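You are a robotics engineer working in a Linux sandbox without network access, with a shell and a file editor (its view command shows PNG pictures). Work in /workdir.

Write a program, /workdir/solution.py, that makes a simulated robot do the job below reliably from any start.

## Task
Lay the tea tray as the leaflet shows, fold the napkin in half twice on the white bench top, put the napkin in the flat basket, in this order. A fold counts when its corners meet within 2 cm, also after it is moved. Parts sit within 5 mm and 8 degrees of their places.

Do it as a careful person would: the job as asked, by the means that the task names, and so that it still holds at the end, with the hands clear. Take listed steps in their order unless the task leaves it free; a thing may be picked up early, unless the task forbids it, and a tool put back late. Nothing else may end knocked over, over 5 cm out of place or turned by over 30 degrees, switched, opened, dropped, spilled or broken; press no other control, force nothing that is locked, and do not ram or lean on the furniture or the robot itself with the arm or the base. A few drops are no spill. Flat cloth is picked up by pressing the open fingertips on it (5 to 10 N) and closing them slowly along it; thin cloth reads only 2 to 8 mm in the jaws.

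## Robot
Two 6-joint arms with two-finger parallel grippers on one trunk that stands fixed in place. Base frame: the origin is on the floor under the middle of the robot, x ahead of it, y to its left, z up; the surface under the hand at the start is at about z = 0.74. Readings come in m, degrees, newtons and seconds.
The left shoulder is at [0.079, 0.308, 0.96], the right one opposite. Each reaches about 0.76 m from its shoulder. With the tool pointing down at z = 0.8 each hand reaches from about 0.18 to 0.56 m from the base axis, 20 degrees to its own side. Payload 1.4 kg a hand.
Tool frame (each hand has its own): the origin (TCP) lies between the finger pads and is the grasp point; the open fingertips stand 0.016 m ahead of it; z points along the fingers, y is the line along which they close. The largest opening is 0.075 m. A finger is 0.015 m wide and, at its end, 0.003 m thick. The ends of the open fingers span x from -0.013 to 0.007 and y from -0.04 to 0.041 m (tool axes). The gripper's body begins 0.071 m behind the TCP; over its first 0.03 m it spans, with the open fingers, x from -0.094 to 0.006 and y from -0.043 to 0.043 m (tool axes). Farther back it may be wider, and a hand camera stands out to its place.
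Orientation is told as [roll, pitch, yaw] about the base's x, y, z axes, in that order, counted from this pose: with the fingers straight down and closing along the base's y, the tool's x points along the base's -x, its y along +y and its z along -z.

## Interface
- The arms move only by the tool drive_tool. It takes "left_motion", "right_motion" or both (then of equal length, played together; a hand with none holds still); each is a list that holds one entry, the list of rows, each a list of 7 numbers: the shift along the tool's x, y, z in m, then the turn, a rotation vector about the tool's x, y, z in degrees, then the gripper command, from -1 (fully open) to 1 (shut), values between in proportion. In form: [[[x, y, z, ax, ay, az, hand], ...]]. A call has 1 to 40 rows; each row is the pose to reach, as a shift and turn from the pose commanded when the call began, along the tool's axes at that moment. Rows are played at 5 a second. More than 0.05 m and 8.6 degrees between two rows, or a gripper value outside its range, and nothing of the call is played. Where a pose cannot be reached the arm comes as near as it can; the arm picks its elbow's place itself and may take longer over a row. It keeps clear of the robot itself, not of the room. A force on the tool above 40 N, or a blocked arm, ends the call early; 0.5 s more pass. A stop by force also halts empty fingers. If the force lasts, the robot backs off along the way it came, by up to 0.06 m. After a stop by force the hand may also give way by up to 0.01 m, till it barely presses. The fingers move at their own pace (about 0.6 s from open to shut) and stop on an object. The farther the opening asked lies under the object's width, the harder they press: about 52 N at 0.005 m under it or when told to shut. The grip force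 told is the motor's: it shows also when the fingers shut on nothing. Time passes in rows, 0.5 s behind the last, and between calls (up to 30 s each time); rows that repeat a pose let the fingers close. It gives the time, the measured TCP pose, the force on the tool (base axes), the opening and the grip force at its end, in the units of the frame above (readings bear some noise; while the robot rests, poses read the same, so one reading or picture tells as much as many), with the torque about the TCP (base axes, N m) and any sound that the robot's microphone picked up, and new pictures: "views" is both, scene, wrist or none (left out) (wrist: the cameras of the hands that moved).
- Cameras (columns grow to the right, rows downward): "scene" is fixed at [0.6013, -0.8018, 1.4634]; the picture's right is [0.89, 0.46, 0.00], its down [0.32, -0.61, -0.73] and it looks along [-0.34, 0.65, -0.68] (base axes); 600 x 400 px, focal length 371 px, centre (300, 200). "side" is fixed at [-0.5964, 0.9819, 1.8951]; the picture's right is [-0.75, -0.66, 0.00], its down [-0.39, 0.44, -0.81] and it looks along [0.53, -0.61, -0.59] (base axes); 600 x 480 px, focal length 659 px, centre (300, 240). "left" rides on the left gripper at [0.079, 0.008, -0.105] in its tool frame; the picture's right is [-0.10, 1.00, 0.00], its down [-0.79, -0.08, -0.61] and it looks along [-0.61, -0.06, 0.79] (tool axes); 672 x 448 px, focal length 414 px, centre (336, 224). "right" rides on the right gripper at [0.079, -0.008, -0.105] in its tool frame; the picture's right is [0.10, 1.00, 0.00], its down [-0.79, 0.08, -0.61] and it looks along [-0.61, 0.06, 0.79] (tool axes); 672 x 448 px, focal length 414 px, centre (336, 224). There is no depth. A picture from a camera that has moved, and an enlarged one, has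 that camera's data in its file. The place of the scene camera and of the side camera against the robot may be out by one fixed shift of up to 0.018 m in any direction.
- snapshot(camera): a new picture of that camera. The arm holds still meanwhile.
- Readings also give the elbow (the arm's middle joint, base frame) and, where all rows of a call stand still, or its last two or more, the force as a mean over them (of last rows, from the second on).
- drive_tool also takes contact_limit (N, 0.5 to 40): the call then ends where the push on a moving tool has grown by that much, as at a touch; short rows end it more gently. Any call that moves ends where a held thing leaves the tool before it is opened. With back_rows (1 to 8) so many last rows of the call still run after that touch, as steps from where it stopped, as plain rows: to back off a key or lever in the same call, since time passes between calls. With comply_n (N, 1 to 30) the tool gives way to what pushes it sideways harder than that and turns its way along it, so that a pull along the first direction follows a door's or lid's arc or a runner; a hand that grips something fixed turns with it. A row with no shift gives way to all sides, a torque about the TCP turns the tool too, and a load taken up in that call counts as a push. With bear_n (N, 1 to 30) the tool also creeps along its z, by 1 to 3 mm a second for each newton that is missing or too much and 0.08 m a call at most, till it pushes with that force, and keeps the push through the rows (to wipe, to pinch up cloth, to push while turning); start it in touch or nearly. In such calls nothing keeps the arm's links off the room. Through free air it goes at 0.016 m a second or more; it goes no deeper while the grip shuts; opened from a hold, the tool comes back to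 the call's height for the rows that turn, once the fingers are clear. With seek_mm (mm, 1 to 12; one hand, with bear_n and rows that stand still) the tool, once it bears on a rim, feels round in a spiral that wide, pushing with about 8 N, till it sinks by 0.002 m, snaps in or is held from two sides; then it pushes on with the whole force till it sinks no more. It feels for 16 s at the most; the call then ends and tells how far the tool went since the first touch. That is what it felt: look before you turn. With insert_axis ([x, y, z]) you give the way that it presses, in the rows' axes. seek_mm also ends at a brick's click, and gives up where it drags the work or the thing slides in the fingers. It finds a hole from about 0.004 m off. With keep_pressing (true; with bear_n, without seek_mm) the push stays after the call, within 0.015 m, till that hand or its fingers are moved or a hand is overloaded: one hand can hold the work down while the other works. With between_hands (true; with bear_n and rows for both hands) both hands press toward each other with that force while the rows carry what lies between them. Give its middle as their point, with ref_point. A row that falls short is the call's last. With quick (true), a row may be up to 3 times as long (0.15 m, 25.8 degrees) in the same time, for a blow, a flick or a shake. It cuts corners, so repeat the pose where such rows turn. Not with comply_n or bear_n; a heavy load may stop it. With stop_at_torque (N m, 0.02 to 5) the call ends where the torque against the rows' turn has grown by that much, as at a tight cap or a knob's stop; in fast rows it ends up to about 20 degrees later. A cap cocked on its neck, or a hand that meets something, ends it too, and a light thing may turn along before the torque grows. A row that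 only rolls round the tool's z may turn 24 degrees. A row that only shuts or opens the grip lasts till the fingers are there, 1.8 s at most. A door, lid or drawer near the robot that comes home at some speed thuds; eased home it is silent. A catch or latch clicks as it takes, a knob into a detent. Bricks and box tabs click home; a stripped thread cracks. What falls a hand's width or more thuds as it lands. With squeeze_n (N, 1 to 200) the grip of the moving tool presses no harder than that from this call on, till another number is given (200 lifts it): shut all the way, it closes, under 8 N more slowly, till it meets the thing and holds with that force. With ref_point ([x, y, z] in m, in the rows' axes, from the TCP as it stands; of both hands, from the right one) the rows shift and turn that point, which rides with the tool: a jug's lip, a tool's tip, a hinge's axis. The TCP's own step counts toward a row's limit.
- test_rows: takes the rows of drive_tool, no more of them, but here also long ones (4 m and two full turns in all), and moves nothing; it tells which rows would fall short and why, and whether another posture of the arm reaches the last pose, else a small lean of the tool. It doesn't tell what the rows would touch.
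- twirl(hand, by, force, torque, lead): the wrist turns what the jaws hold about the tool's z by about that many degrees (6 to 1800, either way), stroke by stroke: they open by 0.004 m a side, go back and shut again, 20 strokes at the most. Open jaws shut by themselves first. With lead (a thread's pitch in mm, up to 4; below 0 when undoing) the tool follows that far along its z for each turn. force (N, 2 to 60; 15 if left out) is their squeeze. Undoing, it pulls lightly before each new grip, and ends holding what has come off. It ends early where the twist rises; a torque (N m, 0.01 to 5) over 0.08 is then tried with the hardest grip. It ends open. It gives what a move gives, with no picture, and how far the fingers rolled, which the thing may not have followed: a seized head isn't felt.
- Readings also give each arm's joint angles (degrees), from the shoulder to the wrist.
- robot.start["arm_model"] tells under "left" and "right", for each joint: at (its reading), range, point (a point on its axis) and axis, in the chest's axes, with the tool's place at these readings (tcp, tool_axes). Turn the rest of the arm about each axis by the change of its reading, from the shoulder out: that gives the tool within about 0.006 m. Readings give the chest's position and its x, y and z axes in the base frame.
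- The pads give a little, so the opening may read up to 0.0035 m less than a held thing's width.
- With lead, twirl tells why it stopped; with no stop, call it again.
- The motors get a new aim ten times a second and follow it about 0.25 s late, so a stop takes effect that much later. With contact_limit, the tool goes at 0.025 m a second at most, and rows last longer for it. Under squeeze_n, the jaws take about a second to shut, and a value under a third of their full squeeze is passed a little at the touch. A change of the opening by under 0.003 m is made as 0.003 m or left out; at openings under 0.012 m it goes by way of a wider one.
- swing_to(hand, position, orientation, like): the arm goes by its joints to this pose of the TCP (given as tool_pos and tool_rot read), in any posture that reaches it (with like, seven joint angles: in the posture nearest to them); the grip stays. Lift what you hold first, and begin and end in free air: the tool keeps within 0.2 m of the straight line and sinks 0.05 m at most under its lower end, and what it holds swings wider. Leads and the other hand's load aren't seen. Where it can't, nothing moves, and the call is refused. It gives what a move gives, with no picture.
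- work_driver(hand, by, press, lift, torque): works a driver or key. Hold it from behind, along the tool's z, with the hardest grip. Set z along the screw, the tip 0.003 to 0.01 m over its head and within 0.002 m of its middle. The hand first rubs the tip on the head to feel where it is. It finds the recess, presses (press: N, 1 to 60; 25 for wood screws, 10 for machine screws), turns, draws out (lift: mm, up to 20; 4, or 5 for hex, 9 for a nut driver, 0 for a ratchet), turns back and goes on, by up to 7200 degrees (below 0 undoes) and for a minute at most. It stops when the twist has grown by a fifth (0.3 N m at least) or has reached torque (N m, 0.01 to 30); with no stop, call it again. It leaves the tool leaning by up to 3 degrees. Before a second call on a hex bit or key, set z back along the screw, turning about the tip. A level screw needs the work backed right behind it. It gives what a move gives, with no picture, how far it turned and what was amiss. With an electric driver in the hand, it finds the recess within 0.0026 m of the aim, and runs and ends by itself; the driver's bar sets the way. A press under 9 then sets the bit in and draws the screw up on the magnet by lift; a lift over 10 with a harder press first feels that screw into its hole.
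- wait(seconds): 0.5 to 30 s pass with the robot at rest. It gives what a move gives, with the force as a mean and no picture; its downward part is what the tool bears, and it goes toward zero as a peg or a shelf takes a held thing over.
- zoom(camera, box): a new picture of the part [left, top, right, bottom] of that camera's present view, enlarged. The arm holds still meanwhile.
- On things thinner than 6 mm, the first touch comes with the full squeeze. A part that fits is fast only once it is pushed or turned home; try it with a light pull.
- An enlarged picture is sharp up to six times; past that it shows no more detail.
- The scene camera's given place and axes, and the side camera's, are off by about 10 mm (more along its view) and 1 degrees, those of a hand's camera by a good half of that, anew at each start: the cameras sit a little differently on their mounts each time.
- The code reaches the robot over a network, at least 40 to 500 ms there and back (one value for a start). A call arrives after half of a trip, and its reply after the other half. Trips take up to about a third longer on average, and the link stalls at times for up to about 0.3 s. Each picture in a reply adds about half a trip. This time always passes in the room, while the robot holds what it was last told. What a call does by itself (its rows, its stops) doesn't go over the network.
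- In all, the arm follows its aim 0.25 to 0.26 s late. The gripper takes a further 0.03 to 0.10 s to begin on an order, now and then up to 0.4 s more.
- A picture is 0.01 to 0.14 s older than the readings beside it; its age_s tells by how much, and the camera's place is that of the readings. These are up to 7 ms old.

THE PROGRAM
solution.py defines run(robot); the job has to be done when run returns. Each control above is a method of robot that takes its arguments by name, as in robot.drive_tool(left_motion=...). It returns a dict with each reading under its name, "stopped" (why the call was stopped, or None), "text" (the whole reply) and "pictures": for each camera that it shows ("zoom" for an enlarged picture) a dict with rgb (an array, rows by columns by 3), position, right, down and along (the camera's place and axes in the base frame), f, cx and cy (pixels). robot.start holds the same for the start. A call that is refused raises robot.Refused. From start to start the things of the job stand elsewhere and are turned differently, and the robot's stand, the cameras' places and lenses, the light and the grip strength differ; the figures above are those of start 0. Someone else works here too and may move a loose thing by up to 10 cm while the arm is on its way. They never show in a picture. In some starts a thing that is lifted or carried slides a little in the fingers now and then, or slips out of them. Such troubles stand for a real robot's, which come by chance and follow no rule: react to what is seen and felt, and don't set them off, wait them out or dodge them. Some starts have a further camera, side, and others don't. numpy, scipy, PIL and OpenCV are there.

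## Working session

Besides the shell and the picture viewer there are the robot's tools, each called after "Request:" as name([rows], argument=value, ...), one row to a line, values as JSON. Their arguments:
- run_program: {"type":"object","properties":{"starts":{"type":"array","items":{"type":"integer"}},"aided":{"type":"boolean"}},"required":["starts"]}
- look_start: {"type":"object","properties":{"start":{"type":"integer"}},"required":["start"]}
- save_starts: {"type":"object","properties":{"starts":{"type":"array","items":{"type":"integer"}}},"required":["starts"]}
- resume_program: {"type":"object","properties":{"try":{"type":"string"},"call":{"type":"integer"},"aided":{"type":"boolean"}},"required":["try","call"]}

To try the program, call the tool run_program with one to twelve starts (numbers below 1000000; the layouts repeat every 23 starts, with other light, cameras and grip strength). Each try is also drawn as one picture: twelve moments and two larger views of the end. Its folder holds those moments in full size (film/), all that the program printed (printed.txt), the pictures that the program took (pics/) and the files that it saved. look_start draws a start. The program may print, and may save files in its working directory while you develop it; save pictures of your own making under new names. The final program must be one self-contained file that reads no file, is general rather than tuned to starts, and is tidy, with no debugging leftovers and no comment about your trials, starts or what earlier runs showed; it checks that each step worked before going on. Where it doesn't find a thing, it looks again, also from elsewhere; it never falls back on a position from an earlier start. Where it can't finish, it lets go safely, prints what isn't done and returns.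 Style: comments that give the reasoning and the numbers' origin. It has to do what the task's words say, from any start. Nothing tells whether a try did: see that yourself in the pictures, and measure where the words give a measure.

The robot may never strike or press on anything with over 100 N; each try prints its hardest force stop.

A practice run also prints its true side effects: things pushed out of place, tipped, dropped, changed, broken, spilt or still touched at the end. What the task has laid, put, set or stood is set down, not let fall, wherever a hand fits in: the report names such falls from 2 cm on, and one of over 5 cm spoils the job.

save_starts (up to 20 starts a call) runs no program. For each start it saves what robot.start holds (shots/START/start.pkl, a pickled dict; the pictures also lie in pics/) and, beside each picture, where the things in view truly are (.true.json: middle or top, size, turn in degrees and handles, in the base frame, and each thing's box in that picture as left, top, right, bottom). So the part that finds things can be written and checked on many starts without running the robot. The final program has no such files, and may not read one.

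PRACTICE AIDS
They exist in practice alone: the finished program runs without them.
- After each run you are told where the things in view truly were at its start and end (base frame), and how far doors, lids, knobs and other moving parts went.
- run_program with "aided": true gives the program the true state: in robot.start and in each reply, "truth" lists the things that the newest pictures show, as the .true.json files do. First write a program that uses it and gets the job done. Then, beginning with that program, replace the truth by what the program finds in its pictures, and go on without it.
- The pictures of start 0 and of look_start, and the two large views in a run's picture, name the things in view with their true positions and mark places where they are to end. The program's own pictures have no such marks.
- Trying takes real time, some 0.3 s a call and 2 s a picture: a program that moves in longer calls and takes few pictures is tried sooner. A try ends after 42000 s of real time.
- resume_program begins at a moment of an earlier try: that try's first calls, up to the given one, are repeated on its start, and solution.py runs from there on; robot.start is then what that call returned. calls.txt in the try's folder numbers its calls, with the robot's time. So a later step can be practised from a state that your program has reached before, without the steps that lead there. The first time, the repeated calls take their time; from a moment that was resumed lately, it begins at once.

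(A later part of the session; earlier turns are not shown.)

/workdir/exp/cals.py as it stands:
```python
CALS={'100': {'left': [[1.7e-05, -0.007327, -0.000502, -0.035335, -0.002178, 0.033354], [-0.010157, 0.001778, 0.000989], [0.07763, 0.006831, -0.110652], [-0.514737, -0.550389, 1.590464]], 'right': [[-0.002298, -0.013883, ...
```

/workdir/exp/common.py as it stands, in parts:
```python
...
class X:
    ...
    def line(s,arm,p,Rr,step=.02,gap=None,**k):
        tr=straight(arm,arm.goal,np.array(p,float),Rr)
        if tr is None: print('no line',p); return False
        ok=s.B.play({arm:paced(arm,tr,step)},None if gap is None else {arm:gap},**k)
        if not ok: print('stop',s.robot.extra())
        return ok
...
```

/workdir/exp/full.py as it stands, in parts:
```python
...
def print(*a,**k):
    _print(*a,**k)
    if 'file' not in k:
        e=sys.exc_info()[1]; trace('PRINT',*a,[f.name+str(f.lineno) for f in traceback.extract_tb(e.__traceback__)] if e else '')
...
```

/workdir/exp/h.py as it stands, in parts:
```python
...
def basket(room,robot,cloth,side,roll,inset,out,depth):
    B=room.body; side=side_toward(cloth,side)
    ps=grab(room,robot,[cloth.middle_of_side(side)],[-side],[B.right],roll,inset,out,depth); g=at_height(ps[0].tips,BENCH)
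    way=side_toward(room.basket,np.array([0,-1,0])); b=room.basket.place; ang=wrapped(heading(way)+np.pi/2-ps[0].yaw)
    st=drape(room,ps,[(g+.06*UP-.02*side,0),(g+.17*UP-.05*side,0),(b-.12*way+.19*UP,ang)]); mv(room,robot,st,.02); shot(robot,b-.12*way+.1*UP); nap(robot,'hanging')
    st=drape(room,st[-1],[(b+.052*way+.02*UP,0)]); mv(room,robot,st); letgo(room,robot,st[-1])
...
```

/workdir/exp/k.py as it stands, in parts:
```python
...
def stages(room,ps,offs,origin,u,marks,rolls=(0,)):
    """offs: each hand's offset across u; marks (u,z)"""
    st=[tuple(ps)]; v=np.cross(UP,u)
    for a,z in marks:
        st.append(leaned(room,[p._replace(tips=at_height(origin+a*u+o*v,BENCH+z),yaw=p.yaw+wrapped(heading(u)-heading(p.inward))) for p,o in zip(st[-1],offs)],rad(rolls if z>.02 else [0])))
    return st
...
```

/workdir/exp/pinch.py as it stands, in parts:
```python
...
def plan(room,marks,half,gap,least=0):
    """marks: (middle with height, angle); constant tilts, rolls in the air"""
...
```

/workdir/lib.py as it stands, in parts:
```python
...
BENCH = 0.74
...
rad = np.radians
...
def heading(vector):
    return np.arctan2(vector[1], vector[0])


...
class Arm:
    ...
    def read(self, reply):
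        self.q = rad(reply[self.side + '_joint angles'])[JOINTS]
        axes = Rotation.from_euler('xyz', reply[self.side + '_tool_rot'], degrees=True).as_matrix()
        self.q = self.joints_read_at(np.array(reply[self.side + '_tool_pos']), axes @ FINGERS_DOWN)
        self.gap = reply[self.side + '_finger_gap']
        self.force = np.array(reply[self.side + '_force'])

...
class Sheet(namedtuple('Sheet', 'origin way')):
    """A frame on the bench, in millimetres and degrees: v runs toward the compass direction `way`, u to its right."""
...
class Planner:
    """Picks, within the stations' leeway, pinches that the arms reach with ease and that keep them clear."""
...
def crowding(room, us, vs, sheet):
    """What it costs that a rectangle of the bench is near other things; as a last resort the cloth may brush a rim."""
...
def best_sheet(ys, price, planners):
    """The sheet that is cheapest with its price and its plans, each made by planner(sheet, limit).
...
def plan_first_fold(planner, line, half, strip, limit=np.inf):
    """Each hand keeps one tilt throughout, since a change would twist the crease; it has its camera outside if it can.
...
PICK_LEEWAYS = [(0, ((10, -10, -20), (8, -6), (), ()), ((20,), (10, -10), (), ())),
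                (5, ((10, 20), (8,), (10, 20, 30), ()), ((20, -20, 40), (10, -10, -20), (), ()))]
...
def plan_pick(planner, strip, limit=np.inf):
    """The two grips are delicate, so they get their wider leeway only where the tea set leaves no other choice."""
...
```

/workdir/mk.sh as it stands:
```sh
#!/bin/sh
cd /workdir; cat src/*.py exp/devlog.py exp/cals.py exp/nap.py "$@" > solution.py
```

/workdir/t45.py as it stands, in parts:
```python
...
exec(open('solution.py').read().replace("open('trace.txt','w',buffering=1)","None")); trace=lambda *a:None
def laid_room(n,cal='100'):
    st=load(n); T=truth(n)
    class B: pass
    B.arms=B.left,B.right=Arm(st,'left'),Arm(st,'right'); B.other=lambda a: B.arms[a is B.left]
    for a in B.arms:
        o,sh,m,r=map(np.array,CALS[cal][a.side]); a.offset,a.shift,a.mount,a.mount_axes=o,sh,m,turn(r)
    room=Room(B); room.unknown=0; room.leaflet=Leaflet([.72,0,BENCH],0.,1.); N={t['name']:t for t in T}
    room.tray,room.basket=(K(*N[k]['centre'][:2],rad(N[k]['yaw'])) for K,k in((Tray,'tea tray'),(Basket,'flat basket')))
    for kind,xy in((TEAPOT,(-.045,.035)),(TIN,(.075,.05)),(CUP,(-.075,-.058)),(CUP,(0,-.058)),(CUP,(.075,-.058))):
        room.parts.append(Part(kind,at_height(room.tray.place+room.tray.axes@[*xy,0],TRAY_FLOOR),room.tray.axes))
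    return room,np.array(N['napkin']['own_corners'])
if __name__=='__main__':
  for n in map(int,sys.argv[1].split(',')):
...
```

```bash
cd /workdir && ls runs | tail -60 | tr '\n' ' '; cat src/*.py > lib.py; ./mk.sh; cat > t120.py <<'E'
# pick cost over strip poses, strict clearance
import sys,time; from fake import *
exec(open('exp/cals.py').read())
def trace(*a): pass
import lib; lib.trace=trace; lib.probe=lambda *a:None
src=open('t45.py').read(); exec(src[src.index('def laid_room'):src.index('if __name__')])
BY={int(k)%23:k for k in CALS}
del lib.PICK_LEEWAYS[1]
class Strict(lib.Planner):
    def __init__(s,room,more=.006):
        lib.Planner.__init__(s,room); g=s.gauges
        s.gauges={a:(lambda q,gap,f=f: f(q,gap)-more) for a,f in g.items()}
if __name__=='__main__':
  for n in map(int,sys.argv[1].split(',')):
    room,C=laid_room(n,BY.get(n,'100')); t0=time.time(); planner=Strict(room)
    edge=room.tray.place[1]-.12
    print('layout',n,'tray edge y %.3f'%edge,'basket edge %.3f'%(room.basket.place[1]+.095))
    ys=edge-np.arange(.02,.2,.03); print('      dy',np.round(ys-edge,2))
    for way in(16,32,48,64,80):
        for x in (.28,.32,.36):
            row=''
            for y in ys:
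                s=Sheet(np.array([x,y,BENCH]),rad(way)); c=crowding(room,(0,305),(0,150),s)
                p=plan_pick(planner,s,9).cost if c<30 else np.nan
                row+=' %4.1f/%3.0f'%(p,min(c,99))
            print(' w',way,x,row,flush=True)
    print('%ds'%(time.time()-t0))
E
(timeout 500 python3 t120.py 21,9 > /tmp/a1 2>&1 & timeout 500 python3 t120.py 18,20 > /tmp/a2 2>&1; wait); cat /tmp/a1 /tmp/a2
```

```text
042_start207 042_start208 042_start209 042_start210 042_start211 042_start212 042_start213 042_start214 042_start218 042_start225 042_start228 042_start229 043_start100 043_start101 043_start102 043_start103 043_start104 043_start106 043_start107 043_start108 043_start109 043_start111 043_start112 043_start21 044_start230 044_start232 044_start235 044_start236 044_start239 044_start242 044_start244 044_start245 044_start247 044_start248 044_start250 044_start251 045_start210 045_start211 045_start230 045_start232 045_start235 045_start236 045_start239 045_start242 045_start244 045_start245 045_start247 045_start250 046_start209 046_start210 046_start211 046_start212 046_start230 046_start232 046_start235 046_start239 046_start242 046_start245 046_start247 046_start250 layout 21 tray edge y 0.118 basket edge -0.225
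      dy [-0.02 -0.05 -0.08 -0.11 -0.14 -0.17 -0.2 ]
 w 16 0.28   nan/ 99  inf/  7  nan/ 99  nan/ 99  nan/ 99  nan/ 99  nan/ 99
 w 16 0.32   nan/ 99  inf/  6  nan/ 99  nan/ 99  nan/ 99  nan/ 99  nan/ 99
 w 16 0.36   inf/ 19  inf/  4  nan/ 99  nan/ 99  nan/ 99  nan/ 99  nan/ 99
 w 32 0.28   nan/ 99  nan/ 99  inf/  5  nan/ 99  nan/ 99  nan/ 99  nan/ 99
 w 32 0.32   nan/ 99  nan/ 99  inf/  5  inf/  7  inf/ 18  nan/ 99  nan/ 99
 w 32 0.36   nan/ 99  inf/ 19  inf/  2  inf/  0  4.4/  1  2.9/  5  2.0/ 18
 w 48 0.28   nan/ 99  nan/ 99  nan/ 99  inf/  5  inf/  1  inf/  3  inf/ 19
 w 48 0.32   nan/ 99  nan/ 99  nan/ 99  5.5/  5  6.6/  0  inf/  0  inf/  2
 w 48 0.36   nan/ 99  nan/ 99  nan/ 99  inf/  5  inf/  0  inf/  0  inf/  0
 w 64 0.28   nan/ 99  nan/ 99  nan/ 99  nan/ 99  inf/  2  inf/  0  inf/  0
 w 64 0.32   nan/ 99  nan/ 99  nan/ 99  nan/ 99  inf/  2  inf/  0  inf/  0
 w 64 0.36   nan/ 99  nan/ 99  nan/ 99  nan/ 99  inf/  2  inf/  1  inf/  1
 w 80 0.28   nan/ 99  nan/ 99  nan/ 99  nan/ 99  inf/  9  inf/  0  inf/  0
 w 80 0.32   nan/ 99  nan/ 99  nan/ 99  nan/ 99  inf/  9  inf/  0  inf/  0
 w 80 0.36   nan/ 99  nan/ 99  nan/ 99  nan/ 99  inf/  9  inf/  0  inf/  0
2s
layout 9 tray edge y 0.014 basket edge -0.340
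      dy [-0.02 -0.05 -0.08 -0.11 -0.14 -0.17 -0.2 ]
 w 16 0.28   inf/ 10  inf/  1  nan/ 99  nan/ 99  nan/ 99  nan/ 99  nan/ 99
 w 16 0.32   inf/ 10  7.0/  1  4.7/ 13  4.9/ 21  nan/ 99  nan/ 99  nan/ 99
 w 16 0.36   inf/  3  6.6/  0  4.5/  0  6.5/  1  6.6/  2  8.2/  4  inf/  9
 w 32 0.28   nan/ 99  inf/ 15  inf/  0  inf/  1  inf/  3  inf/ 14  nan/ 99
 w 32 0.32   nan/ 99  inf/ 15  inf/  0  inf/  0  inf/  0  4.9/  1  6.2/  2
 w 32 0.36   nan/ 99  6.0/  8  4.3/  0  3.2/  0  4.4/  0  4.5/  0  6.0/  0
 w 48 0.28   nan/ 99  nan/ 99  inf/ 15  inf/  0  inf/  0  inf/  0  inf/  1
 w 48 0.32   nan/ 99  nan/ 99  inf/ 15  inf/  0  inf/  0  inf/  0  inf/  0
 w 48 0.36   nan/ 99  nan/ 99  inf/ 15  inf/  0  inf/  0  inf/  0  inf/  0
 w 64 0.28   nan/ 99  nan/ 99  nan/ 99  inf/  7  inf/  0  inf/  0  inf/  0
 w 64 0.32   nan/ 99  nan/ 99  nan/ 99  inf/  7  inf/  0  inf/  0  inf/  0
 w 64 0.36   nan/ 99  nan/ 99  nan/ 99  inf/  7  inf/  1  inf/  1  inf/  1
 w 80 0.28   nan/ 99  nan/ 99  nan/ 99  inf/ 19  inf/  1  inf/  0  inf/  0
 w 80 0.32   nan/ 99  nan/ 99  nan/ 99  inf/ 19  inf/  1  inf/  0  inf/  0
 w 80 0.36   nan/ 99  nan/ 99  nan/ 99  inf/ 19  inf/  1  inf/  0  inf/  0
5s
layout 18 tray edge y 0.031 basket edge -0.331
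      dy [-0.02 -0.05 -0.08 -0.11 -0.14 -0.17 -0.2 ]
 w 16 0.28   nan/ 99  inf/  1  nan/ 99  nan/ 99  nan/ 99  nan/ 99  nan/ 99
 w 16 0.32   inf/ 19  inf/  1  7.2/ 16  nan/ 99  nan/ 99  nan/ 99  nan/ 99
 w 16 0.36   inf/ 10  inf/  0  6.5/ 10  nan/ 99  nan/ 99  nan/ 99  nan/ 99
 w 32 0.28   nan/ 99  nan/ 99  inf/  3  inf/  7  nan/ 99  nan/ 99  nan/ 99
 w 32 0.32   nan/ 99  nan/ 99  inf/  2  inf/  3  nan/ 99  nan/ 99  nan/ 99
 w 32 0.36   nan/ 99  inf/ 11  inf/  1  4.6/  1  4.3/  2  4.9/  9  5.3/ 21
 w 48 0.28   nan/ 99  nan/ 99  nan/ 99  inf/  4  inf/  0  inf/  2  inf/ 17
 w 48 0.32   nan/ 99  nan/ 99  nan/ 99  inf/  2  inf/  0  inf/  0  inf/  1
 w 48 0.36   nan/ 99  nan/ 99  inf/ 20  inf/  2  inf/  0  inf/  0  inf/  0
 w 64 0.28   nan/ 99  nan/ 99  nan/ 99  nan/ 99  inf/  2  inf/  0  inf/  0
 w 64 0.32   nan/ 99  nan/ 99  nan/ 99  nan/ 99  inf/  1  inf/  0  inf/  0
 w 64 0.36   nan/ 99  nan/ 99  nan/ 99  nan/ 99  inf/  1  inf/  1  inf/  1
 w 80 0.28   nan/ 99  nan/ 99  nan/ 99  nan/ 99  inf/ 13  inf/  0  inf/  0
 w 80 0.32   nan/ 99  nan/ 99  nan/ 99  nan/ 99  inf/ 10  inf/  0  inf/  0
 w 80 0.36   nan/ 99  nan/ 99  nan/ 99  nan/ 99  inf/  6  inf/  0  inf/  0
3s
layout 20 tray edge y 0.026 basket edge -0.347
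      dy [-0.02 -0.05 -0.08 -0.11 -0.14 -0.17 -0.2 ]
 w 16 0.28   nan/ 99  inf/  5  inf/  6  nan/ 99  nan/ 99  nan/ 99  nan/ 99
 w 16 0.32   inf/ 20  8.8/  2  3.5/  5  nan/ 99  nan/ 99  nan/ 99  nan/ 99
 w 16 0.36   inf/ 11  inf/  1  6.6/  1  6.5/  2  6.5/  3  8.0/  9  inf/ 16
 w 32 0.28   nan/ 99  nan/ 99  inf/ 13  inf/  1  inf/  5  inf/ 16  nan/ 99
 w 32 0.32   nan/ 99  inf/ 16  inf/  2  4.5/  0  3.8/  0  3.3/  1  6.5/  3
 w 32 0.36   inf/ 19  6.0/  3  2.1/  0  1.9/  0  4.2/  0  4.5/  0  5.8/  0
 w 48 0.28   nan/ 99  nan/ 99  nan/ 99  inf/ 10  inf/  0  inf/  0  inf/  0
 w 48 0.32   nan/ 99  nan/ 99  inf/ 20  inf/  6  inf/  0  inf/  0  inf/  0
 w 48 0.36   nan/ 99  6.2/ 13  6.4/  2  inf/  0  inf/  0  inf/  0  inf/  0
 w 64 0.28   nan/ 99  nan/ 99  nan/ 99  nan/ 99  inf/  2  inf/  0  inf/  0
 w 64 0.32   nan/ 99  nan/ 99  nan/ 99  nan/ 99  inf/  3  inf/  0  inf/  0
 w 64 0.36   nan/ 99  nan/ 99  inf/ 19  inf/  8  inf/  2  inf/  1  inf/  1
 w 80 0.28   nan/ 99  nan/ 99  nan/ 99  nan/ 99  inf/  8  inf/  0  inf/  0
 w 80 0.32   nan/ 99  nan/ 99  nan/ 99  nan/ 99  inf/ 12  inf/  0  inf/  0
 w 80 0.36   nan/ 99  nan/ 99  nan/ 99  nan/ 99  inf/ 15  inf/  0  inf/  0
4s
```

```bash
cd /workdir && cat > t121.py <<'E'
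from t120 import *
for n in map(int,sys.argv[1].split(',')):
    room,C=laid_room(n,BY.get(n,'100')); t0=time.time(); planner=Strict(room); loose=lib.Planner(room)
    left,right=(C[0]+C[3])/2,(C[1]+C[2])/2; line,half=Sheet((left+right)/2,heading(right-left)+np.pi/2),126
    edge=room.tray.place[1]-.12
    print('layout',n,'tray edge y %.3f'%edge,'basket edge %.3f'%(room.basket.place[1]+.095),'napkin',line.origin.round(2),round(np.degrees(line.way)))
    ys=edge-np.arange(.05,.18,.03); print('      dy',np.round(ys-edge,2),' pick/crowd/f1/crowd1')
    for way in(8,16,24,32,40):
        for x in (.30,.33,.36,.39,.42):
            row='';any_=0
            for y in ys:
                s=Sheet(np.array([x,y,BENCH]),rad(way)); c=crowding(room,(0,305),(0,150),s)
                p=plan_pick(planner,s,9).cost if c<30 else np.nan
                if p<9:
                    f=plan_first_fold(loose,line,half,s,45).cost; any_=1
                    row+='  %4.1f/%2.0f/%3.0f/%2.0f'%(p,min(c,99),f,min(99,crowding(room,(0,305),(0,235),s)))
                else: row+=' '*16
            if any_: print(' w %2d %.2f'%(way,x),row,flush=True)
    print('%ds'%(time.time()-t0))
E
(timeout 560 python3 t121.py 21,9,15 > /tmp/a1 2>&1 & timeout 560 python3 t121.py 18,20,14 > /tmp/a2 2>&1; wait); cat /tmp/a1 /tmp/a2
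```

```text
layout 21 tray edge y 0.118 basket edge -0.225 napkin [ 0.41 -0.04  0.74] 0
      dy [-0.05 -0.08 -0.11 -0.14 -0.17]  pick/crowd/f1/crowd1
 w 16 0.39                    5.1/ 8/inf/ 8   6.5/16/inf/16                                
 w 16 0.42                    8.4/ 0/inf/19   8.1/ 1/inf/19                                
 w 24 0.36                    5.4/ 2/ 32/ 2   3.6/10/inf/10   3.5/18/inf/18                
 w 24 0.39                    5.6/ 0/inf/18   4.5/ 1/inf/18   4.1/ 2/inf/18   4.4/ 9/inf/18
 w 24 0.42                    6.1/ 0/inf/99   6.5/ 0/inf/99   6.5/ 0/inf/99   6.6/ 1/inf/99
 w 32 0.36                                                    4.4/ 1/inf/11   2.9/ 5/inf/11
 w 32 0.39    8.1/ 9/inf/99   3.9/ 1/inf/99   3.6/ 0/inf/99   3.6/ 0/inf/99   4.5/ 1/inf/99
 w 32 0.42    8.3/ 2/inf/99   4.1/ 2/inf/99   4.0/ 2/inf/99   4.0/ 2/inf/99   4.3/ 2/inf/99
 w 40 0.30                                    5.4/ 1/ 26/99                   3.5/19/inf/19
 w 40 0.33                                                                    4.8/ 3/inf/ 3
 w 40 0.36                                                                    4.9/ 1/inf/99
 w 40 0.39                                    6.2/ 1/inf/99   4.3/ 1/inf/99   3.5/ 1/inf/99
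 w 40 0.42    6.1/16/inf/99   3.5/16/inf/99   3.7/16/inf/99   3.9/16/inf/99   4.5/16/inf/99
13s
layout 9 tray edge y 0.014 basket edge -0.340 napkin [ 0.38 -0.15  0.74] 0
      dy [-0.05 -0.08 -0.11 -0.14 -0.17]  pick/crowd/f1/crowd1
 w  8 0.33    7.9/ 3/ 34/ 3                                                                
 w  8 0.36                    7.6/15/inf/15   8.7/19/inf/19                                
 w 16 0.33    5.4/ 1/ 25/ 1   6.4/ 6/ 39/ 6   4.2/14/inf/14   4.4/19/inf/19                
 w 16 0.36    6.6/ 0/ 39/ 0   4.5/ 0/inf/ 0   6.5/ 1/inf/ 1   6.6/ 2/inf/ 2   8.2/ 4/inf/ 4
 w 16 0.39                                    7.9/ 0/inf/ 1                                
 w 24 0.30                                                    5.1/14/inf/14                
 w 24 0.33                    5.1/ 0/ 39/ 0   3.9/ 0/ 44/ 0   4.4/ 1/inf/ 1   4.0/ 5/inf/ 5
 w 24 0.36    5.5/ 1/ 38/ 1   4.7/ 0/inf/ 1   4.2/ 0/inf/ 1   4.1/ 0/inf/ 1   6.0/ 0/inf/ 1
 w 24 0.39                    6.3/ 0/inf/18   5.9/ 0/inf/18   6.5/ 0/inf/18   7.7/ 0/inf/18
 w 24 0.42                    8.3/ 0/inf/99   8.1/ 0/inf/99   8.9/ 0/inf/99                
 w 32 0.30                                                                    5.9/ 3/inf/ 3
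 w 32 0.33                                                    4.3/ 0/inf/ 0   5.6/ 0/inf/ 0
 w 32 0.36    6.0/ 8/inf/11   4.3/ 0/inf/11   3.2/ 0/inf/11   4.4/ 0/inf/11   4.5/ 0/inf/11
 w 32 0.39    6.9/ 1/inf/99   5.4/ 0/inf/99   4.2/ 0/inf/99   4.1/ 0/inf/99   5.5/ 0/inf/99
 w 32 0.42                    6.0/ 2/inf/99   5.4/ 2/inf/99   6.5/ 2/inf/99   7.6/ 2/inf/99
 w 40 0.36                                                    5.4/ 0/inf/99                
 w 40 0.39    7.8/ 5/inf/99   3.8/ 1/inf/99   3.1/ 1/inf/99   5.0/ 1/inf/99   6.5/ 1/inf/99
 w 40 0.42                    6.0/16/inf/99   4.2/16/inf/99   4.9/16/inf/99   6.8/16/inf/99
21s
layout 15 tray edge y 0.253 basket edge -0.128 napkin [0.48 0.05 0.74] 0
      dy [-0.05 -0.08 -0.11 -0.14 -0.17]  pick/crowd/f1/crowd1
 w 16 0.33                    9.0/ 6/ 22/ 6                                                
 w 16 0.36                    7.3/ 4/ 42/ 4   5.0/11/ 26/11   3.3/19/ 26/19                
 w 16 0.39                                    7.1/ 0/inf/ 1   4.8/ 1/inf/ 1   4.4/ 3/ 45/ 3
 w 16 0.42                                                    8.8/ 0/inf/19   7.1/ 0/inf/19
 w 24 0.33                                    4.5/ 3/inf/ 3   3.6/12/inf/12                
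 w 24 0.36                    7.8/ 0/inf/ 1   4.6/ 0/inf/ 1   3.2/ 1/inf/ 1   2.1/ 3/inf/ 3
 w 24 0.39                    7.2/ 0/inf/18   4.9/ 0/inf/18   3.2/ 0/inf/18   3.4/ 0/inf/18
 w 24 0.42                                    6.9/ 0/inf/99   5.4/ 0/inf/99   5.0/ 0/inf/99
 w 32 0.30                                                                    6.3/16/inf/16
 w 32 0.33                                                    6.0/ 0/inf/ 0   3.4/ 2/inf/ 2
 w 32 0.36                    7.0/ 1/inf/11   3.6/ 0/inf/11   2.8/ 0/inf/11   2.0/ 0/inf/11
 w 32 0.39    8.7/ 4/inf/99   5.6/ 0/inf/99   3.5/ 0/inf/99   2.2/ 0/inf/99   1.7/ 0/inf/99
 w 32 0.42                    8.3/ 2/inf/99   5.6/ 2/inf/99   4.1/ 2/inf/99   4.0/ 2/inf/99
 w 40 0.30                                                                    8.3/ 1/inf/ 1
 w 40 0.33                                                                    4.4/ 0/inf/ 2
 w 40 0.36                                                    5.9/ 0/inf/99   3.0/ 0/inf/99
 w 40 0.39                    5.4/ 1/inf/99   3.5/ 1/inf/99   2.8/ 1/inf/99   2.1/ 1/inf/99
 w 40 0.42                    6.8/16/inf/99   2.8/16/inf/99   1.6/16/inf/99   1.6/16/inf/99
27s
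layout 18 tray edge y 0.031 basket edge -0.331 napkin [ 0.41 -0.16  0.74] 2
      dy [-0.05 -0.08 -0.11 -0.14 -0.17]  pick/crowd/f1/crowd1
 w 16 0.33                    6.3/14/inf/14                                                
 w 16 0.36                    6.5/10/inf/10                                                
 w 16 0.39                    6.9/ 6/inf/ 6                                                
 w 24 0.36                    4.7/ 1/inf/ 1   6.0/16/inf/16                                
 w 24 0.39    9.0/ 1/inf/18   4.1/ 0/inf/18   4.2/ 2/inf/18   6.1/ 3/inf/18   6.6/15/inf/18
 w 24 0.42                    6.8/ 0/inf/99   6.5/ 0/inf/99   7.7/ 0/inf/99                
 w 32 0.33                                                    6.7/14/inf/14                
 w 32 0.36                                    4.6/ 1/inf/11   4.3/ 2/inf/11   4.9/ 9/inf/11
 w 32 0.39    7.1/ 2/inf/99   4.1/ 0/inf/99   5.4/ 0/inf/99   4.9/ 0/inf/99   4.6/ 1/inf/99
 w 32 0.42    8.3/ 2/inf/99   4.0/ 2/inf/99   4.1/ 2/inf/99   5.5/ 2/inf/99   6.6/ 2/inf/99
 w 40 0.39    7.0/10/inf/99   4.7/ 1/inf/99   4.1/ 1/inf/99   5.3/ 1/inf/99   7.1/ 1/inf/99
 w 40 0.42    5.0/16/inf/99   2.8/16/inf/99   4.8/16/inf/99   5.4/16/inf/99   6.2/16/inf/99
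11s
layout 20 tray edge y 0.026 basket edge -0.347 napkin [ 0.45 -0.14  0.74] 2
      dy [-0.05 -0.08 -0.11 -0.14 -0.17]  pick/crowd/f1/crowd1
 w  8 0.30                    5.5/15/ 26/15                                                
 w  8 0.33                    5.2/15/ 35/15                                                
 w 16 0.30                    3.8/ 6/ 22/ 6                                                
 w 16 0.33    8.1/ 1/ 26/ 1   4.3/ 5/ 34/ 5   4.0/18/inf/18                                
 w 16 0.36                    6.6/ 1/inf/ 1   6.5/ 2/inf/ 2   6.5/ 3/inf/ 3   8.0/ 9/inf/ 9
 w 16 0.39                    8.2/ 0/inf/ 1   8.1/ 0/inf/ 1                                
 w 24 0.30                                    4.0/10/inf/10   3.2/18/inf/18                
 w 24 0.33    7.6/ 6/ 25/ 6   3.5/ 0/ 37/ 0   2.7/ 1/inf/ 1   4.4/ 2/inf/ 2   4.0/ 8/inf/ 8
 w 24 0.36    7.9/ 1/ 39/ 1   4.8/ 0/ 44/ 1   4.0/ 0/inf/ 1   4.1/ 0/inf/ 1   5.8/ 1/inf/ 1
 w 24 0.39                    5.9/ 0/inf/18   6.0/ 0/inf/18   6.5/ 0/inf/18   7.7/ 0/inf/18
 w 24 0.42                    7.1/ 0/inf/99   7.7/ 0/inf/99                                
 w 32 0.30                                                    7.0/ 1/ 41/ 1   5.8/ 3/inf/ 3
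 w 32 0.33    7.3/13/ 33/13   4.6/ 1/ 44/ 1   3.5/ 0/inf/ 0   3.0/ 0/inf/ 0   4.2/ 0/inf/ 0
 w 32 0.36    6.0/ 3/inf/11   2.1/ 0/inf/11   1.9/ 0/inf/11   4.2/ 0/inf/11   4.5/ 0/inf/11
 w 32 0.39                    5.1/ 0/inf/99   4.0/ 0/inf/99   4.0/ 0/inf/99   5.5/ 0/inf/99
 w 32 0.42                    4.4/ 2/inf/99   5.5/ 2/inf/99   6.5/ 2/inf/99   7.6/ 2/inf/99
 w 40 0.36    5.3/ 8/inf/99   3.7/ 1/inf/99   4.3/ 0/inf/99   4.8/ 0/inf/99                
 w 40 0.39    8.0/ 2/inf/99   1.8/ 1/inf/99   2.3/ 1/inf/99   5.0/ 1/inf/99   6.6/ 1/inf/99
 w 40 0.42    8.5/16/inf/99   4.2/16/inf/99   4.3/16/inf/99   5.0/16/inf/99   7.0/16/inf/99
25s
layout 14 tray edge y 0.134 basket edge -0.234 napkin [ 0.36 -0.05  0.74] -3
      dy [-0.05 -0.08 -0.11 -0.14 -0.17]  pick/crowd/f1/crowd1
 w  8 0.36                    8.1/20/inf/20                                                
 w  8 0.39                                    6.8/ 1/ 41/ 1   6.9/ 2/inf/ 2   8.9/ 3/inf/ 3
 w 16 0.30                    6.6/20/inf/20                                                
 w 16 0.33    7.5/ 2/inf/ 2   1.8/ 9/inf/ 9   1.5/16/ 38/16                                
 w 16 0.36                    5.3/ 0/inf/ 0   3.0/ 1/ 27/ 1   3.8/ 2/ 30/ 2   4.0/ 6/inf/ 6
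 w 16 0.39                    7.0/ 0/ 29/ 1   4.9/ 0/ 39/ 1   5.7/ 0/ 41/ 1   6.5/ 0/inf/ 1
 w 16 0.42                    8.5/ 0/inf/19   6.8/ 0/inf/19   7.0/ 0/inf/19                
 w 24 0.30                                    7.0/ 9/inf/ 9   6.1/19/inf/19                
 w 24 0.33    7.7/ 8/inf/ 8   3.6/ 0/inf/ 0   3.5/ 0/inf/ 0   2.2/ 2/inf/ 2   1.6/ 7/ 26/ 7
 w 24 0.36    6.9/ 2/inf/ 2   2.5/ 0/inf/ 1   1.5/ 0/ 26/ 1   1.5/ 0/ 28/ 1   1.8/ 0/ 38/ 1
 w 24 0.39                    5.5/ 0/inf/18   3.3/ 0/inf/18   4.0/ 0/inf/18   4.0/ 0/inf/18
 w 24 0.42                    5.3/ 0/inf/99   4.6/ 0/inf/99   5.5/ 0/inf/99   6.5/ 0/inf/99
 w 32 0.30                                                                    6.9/ 3/inf/ 3
 w 32 0.33                    3.9/ 2/inf/ 2   2.3/ 0/inf/ 0   2.1/ 0/inf/ 0   0.9/ 0/ 26/ 0
 w 32 0.36    7.2/ 6/inf/11   2.4/ 1/inf/11   2.0/ 0/inf/11   1.9/ 0/inf/11   1.6/ 0/ 37/11
 w 32 0.39                    2.9/ 0/inf/99   1.5/ 0/inf/99   1.5/ 0/inf/99   1.7/ 0/inf/99
 w 32 0.42                    3.9/ 2/inf/99   4.0/ 2/inf/99   4.0/ 2/inf/99   4.0/ 2/inf/99
 w 40 0.33                                                                    2.7/ 0/inf/ 2
 w 40 0.36    5.4/12/inf/99   2.5/ 2/inf/99   2.0/ 0/inf/99   1.4/ 0/inf/99   1.0/ 0/inf/99
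 w 40 0.39    8.8/ 2/inf/99   1.5/ 1/inf/99   1.5/ 1/inf/99   1.6/ 1/inf/99   1.6/ 1/inf/99
 w 40 0.42                    2.0/16/inf/99   1.5/16/inf/99   1.5/16/inf/99   1.9/16/inf/99
26s
```

```bash
cd /workdir; grep -ln "def slide\|slide(" exp/*.py old/*/*.py old/*.py 2>/dev/null
```

```text
exp/t.py
exp/y.py
exp/z.py
```

```bash
cd /workdir && grep -n -A42 "def slide" exp/y.py | cut -c1-220
```

```text
29:def slide(room,st,force):
30-    approach(room,st[0],0.); ps,pushes=bear(room,st[0],force); st=[[p._replace(tips=at_height(p.tips,f.tips[2])) for p,f in zip(s,ps)] for s in st]
31-    move(room,st+st[-1:],.012,pushes=pushes); rep('slid',st[-1]); up=ease_off(room,st[-1],pushes); move(room,[up,raised(up,.04)],.012)
32-LAY2=[(.195,.16,0),(.187,.141,0),(.11,.134,.1),(.07,.112,.3),(.035,.078,.55),(.012,.04,.85),(0,.014,1)]
33-def plan_arch(room,s):
34-    H=room.body.left
35-    st=plan(room,[[(abs(t)+(sp>0)*10,[(.075,[grip(H,s.at(0,.073-.014,z),s.way+np.pi/2,0,t,sp)]) for z in (.001,.05)]) for t in (0,8,16,24,-8) for sp in (90,-90)]])
36-    return st and st[0]
37-def second_fold(room,s,end,spin):
38-    """end: the strip's frame at the end of the lay, middle at the crease"""
39-    B,A=room.body.arms
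40-    def hand(arm,tilt,lean):
41-        m=1 if arm is A else -1; way=0 if arm is A else np.pi
42-        def G(f,along,z,leans,turned=0,across=None): return [grip(arm,f.at(along,(-.054 if arm is A else .052) if across is None else across,z),f.way+way,l,-m*t,m*(90-spin*turned)) for l in leans for t in (tilt,tilt+1
43-        if arm is A: g=G(s,0,.008,[20],across=-.062)[0]; st=[(.04,[g.shifted(-.02*flat(g.way))]),(.04,[g]),(0.,G(s,0,.02,[25],across=-.058))]
44-        else: g=G(s,0,.022,[lean],across=.052)[0]; st=[(.04,[g.shifted(-.04*flat(g.way))]),(.04,[g]),(0.,[g])]
45-        half=Strip((s.middle+end.at(-LAY2[0][0],0,0))/2,(s.way+end.way)/2)
46-        st+=[(0.,G(s,0,.08,(45,55,35))),(0.,G(s,0,.15,(50,40))),(0.,G(half,0,.16,(50,40)))]+[(0.,G(end,-a,z,(50,42,34,26) if z>.05 else (45,38,30,22),k)) for a,z,k in LAY2]
47-        return tilt+(55-lean),st+[(.016,[g.shifted(-.035*flat(g.way)+.008*UP) for g in st[-1][1]])]
48-    return plan(room,[[hand(B,t,l) for t in (0,12) for l in (55,48)],[hand(A,t,55) for t in (0,12)]])
49-def layers(robot,label,way=np.pi/2):
50-    """L1..L4 against their mean: x toward the open end, y toward the hems"""
51-    C=nap(robot)[[3,0,1,2]]; L=(C-C.mean(0))@about_z(way-np.pi/2)*1e3
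52-    trace(label,*[str(l.round().astype(int).tolist()).replace(' ','') for l in L],'max %d'%(cdist(C,C).max()*1e3),*['%.1f'%(a.gap*1e3) for a in ROOM[0].body.arms]); return C
53-def carry(robot,room,way0):
54-    H=room.body.right; C=nap(robot); v=flat(way0); u=flat(way0-np.pi/2); k=room.basket; way=min(k.yaw+np.arange(-4,5)*np.pi/2,key=lambda t:abs(t-np.pi/2)); w=flat(way)
55-    nose=at_height(C.mean(0),BENCH)-.148*v-.074*u
56-    def style(tilt):
57-        op=grip(H,nose+.012*v+.011*UP,way0,20,tilt,90); st=[(.055,[op.shifted(-.02*v)]),(.055,[op]),(0.,[op.shifted(.022*UP-.015*v)._replace(lean=rad(l)) for l in (40,30,20)])]
58-        for a,z,leans in((.135,.055,(45,35,25)),(.08,.055,(45,35,25)),(0,.05,(40,30,20)),(-.05,.04,(30,20,10)),(-.064,.02,(30,20,10))):
59-            st.append((.03*(z<.021),[grip(H,at_height(k.place+a*w,BENCH+z),way,l,tilt,90) for l in leans]))
60-        return abs(tilt),st
61-    st=plan(room,[[style(t) for t in (0,-10,-20,10)]])
62-    if not st: raise Trouble('no carry %s'%WHY[-8:])
63-    a,lv=tube_grip(room,st[0][0],st[1][0],.055); st=[[g.shifted(lv*UP)] for g, in st]; layers(robot,'gripped',way0)
64-    move(room,[[a],st[2]],.008); picture(robot,'held',nose+.06*v)
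65-    move(room,st[2:5],.012); layers(robot,'rim',way); picture(robot,'rim',k.place+.12*w); move(room,st[4:],.012); picture(robot,'laid',k.place)
66-    jaws(room,st[-1],st[-1],.004,.03); move(room,[st[-1],[st[-1][0].backed(.05)]],.008); room.park(H); C=layers(robot,'BASKET',way); trace('at',((C.mean(0)-k.place)@about_z(way-np.pi/2)*1e3).round()); picture(robot,'b
67-@guarded
68-def run(robot,room,n):
69-    i=STARTS.index(n); C=nap(robot); napkin=Strip(C.mean(0),heading((C[[3,2]]-C[[0,1]]).mean(0))); B=room.body; H,A=B.arms
70-    mode=i%3; spin=(90,60)[i%2]; first,last=((.075,.045),(.07,.035),(.075,.052))[i//4]; half=np.array([.078,.152])
71-    def spots(xs,ways,half):
```

```bash
cd /workdir && cat > t122.py <<'E'
from t120 import *
def tilts(plan): return [int(round(abs(np.degrees(p.tilt))))*int(np.sign(p.spin*p.arm.sign)) if abs(p.tilt)>0 else '0'+'+-'[int(p.spin*p.arm.sign<0)] for p in plan.stages[0]]
for n in map(int,sys.argv[1].split(',')):
    room,C=laid_room(n,BY.get(n,'100')); t0=time.time(); planner=Strict(room); loose=lib.Planner(room)
    left,right=(C[0]+C[3])/2,(C[1]+C[2])/2; line,half=Sheet((left+right)/2,heading(right-left)+np.pi/2),126
    out='%2d'%n
    for name,pl in(('both',[partial(plan_near_pick,planner)]),('F1',[])):
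        try:
            s=best_sheet(line.origin[1]+np.arange(-0.06,0.22,0.02),partial(crowding,room,(0,305),(0,235)),pl+[partial(plan_first_fold,loose,line,half)])
            p=plan_first_fold(loose,line,half,s)
            out+=' | %s (%.2f,%.2f,%2d) crowd %2.0f f1 %2.0f %-12s pick %4.1f'%(name,*s.origin[:2],round(np.degrees(s.way)),crowding(room,(0,305),(0,235),s),p.cost,tilts(p),plan_pick(planner,s).cost)
        except Trouble: out+=' | %s none'%name+' '*50
    print(out,'%ds'%(time.time()-t0),flush=True)
E
(timeout 570 python3 t122.py 0,2,4,6,8,10,12,14,16,18,20,22 > /tmp/a1 2>&1 & timeout 570 python3 t122.py 1,3,5,7,9,11,13,15,17,19,21 > /tmp/a2 2>&1; wait); cat /tmp/a1 /tmp/a2 | sort -n
```

```text
 0 | both (0.30,0.01, 8) crowd  0 f1 15 ['0+', '0+'] pick  2.6 | F1 (0.26,0.03,16) crowd  0 f1 12 ['0+', '0+'] pick  inf 25s
 1 | both (0.30,0.05, 8) crowd  0 f1 14 ['0+', '0+'] pick  2.8 | F1 (0.28,0.04,16) crowd  0 f1 11 ['0+', '0+'] pick  6.5 23s
 2 | both (0.30,0.10,24) crowd  2 f1 14 ['0+', '0+'] pick  2.3 | F1 (0.28,0.12,24) crowd  0 f1 13 ['0+', '0+'] pick  7.9 18s
 3 | both (0.30,0.06,16) crowd  0 f1 15 ['0+', '0+'] pick  2.6 | F1 (0.28,0.06,16) crowd  0 f1 14 ['0+', '0+'] pick  2.6 18s
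 4 | both (0.32,-0.02,24) crowd  0 f1 21 [8, '0+']    pick  1.5 | F1 (0.26,-0.03,40) crowd  1 f1 13 ['0+', '0-'] pick  inf 23s
 5 | both (0.34,0.04,16) crowd  2 f1 19 ['0+', '0+'] pick  3.6 | F1 (0.28,0.06,16) crowd  1 f1 11 ['0+', '0+'] pick  inf 15s
 6 | both (0.30,0.17,24) crowd  2 f1 21 ['0+', 8]    pick  2.7 | F1 (0.30,0.28, 0) crowd  0 f1 17 ['0+', '0+'] pick  inf 23s
 7 | both (0.30,0.01, 8) crowd  0 f1 16 ['0+', '0+'] pick  4.2 | F1 (0.28,0.05,16) crowd  0 f1 11 ['0+', '0+'] pick  inf 28s
 8 | both (0.32,-0.01,24) crowd  2 f1 23 [8, '0+']    pick  1.5 | F1 (0.28,0.20,24) crowd  0 f1 16 ['0+', '0-'] pick  inf 29s
 9 | both (0.34,-0.03,16) crowd  1 f1 26 [8, '0+']    pick  8.4 | F1 (0.30,-0.01, 8) crowd  1 f1 17 ['0+', '0+'] pick  inf 15s
10 | both (0.32,-0.03,24) crowd  2 f1 22 [8, '0+']    pick  1.1 | F1 (0.26,-0.01,40) crowd  0 f1 18 ['0+', '0-'] pick  inf 27s
11 | both (0.32,-0.03,24) crowd  3 f1 22 [8, '0+']    pick  1.5 | F1 (0.28,0.20,24) crowd  0 f1 19 ['0+', 8]    pick  inf 23s
12 | both (0.34,0.01,16) crowd  0 f1 21 [8, '0+']    pick  4.1 | F1 (0.28,0.04,16) crowd  0 f1 13 ['0+', '0+'] pick  inf 28s
13 | both (0.32,-0.00,24) crowd  2 f1 21 [8, '0+']    pick  1.5 | F1 (0.26,-0.00,40) crowd  1 f1 16 ['0+', '0-'] pick  inf 24s
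14 | both (0.34,-0.01,32) crowd  1 f1 24 [8, '0+']    pick  1.6 | F1 (0.38,0.05,16) crowd  0 f1 27 [8, '0+']    pick  7.0 17s
15 | both (0.36,0.05,24) crowd 10 f1 33 ['0+', '0+'] pick  1.8 | F1 (0.28,0.17,16) crowd  2 f1 18 ['0+', '0+'] pick  inf 23s
16 | both (0.32,-0.02,24) crowd  0 f1 20 [8, '0+']    pick  0.9 | F1 (0.26,-0.03,40) crowd  1 f1 13 ['0+', '0-'] pick  inf 24s
17 | both (0.30,-0.04, 8) crowd  0 f1 19 [8, '0+']    pick  6.1 | F1 (0.30,0.01, 8) crowd  2 f1 14 ['0+', '0+'] pick  inf 13s
18 | both none                                                   | F1 (0.30,-0.00, 8) crowd  1 f1 18 ['0+', '0+'] pick  inf 32s
19 | both (0.30,0.07, 8) crowd  3 f1 13 ['0+', '0+'] pick  3.7 | F1 (0.30,0.10, 8) crowd  0 f1 13 ['0+', '0+'] pick  inf 19s
20 | both (0.30,-0.04,16) crowd  1 f1 20 [8, '0+']    pick  6.5 | F1 (0.30,-0.04,16) crowd  1 f1 20 [8, '0+']    pick  6.5 16s
21 | both (0.32,-0.04,40) crowd  3 f1 58 [8, -16]     pick  inf | F1 (0.28,0.08, 8) crowd  3 f1 13 ['0+', '0+'] pick  inf 9s
22 | both (0.30,0.02,16) crowd  1 f1 16 ['0+', '0+'] pick  7.1 | F1 (0.26,0.02,16) crowd  1 f1 12 ['0+', '0+'] pick  inf 18s
```

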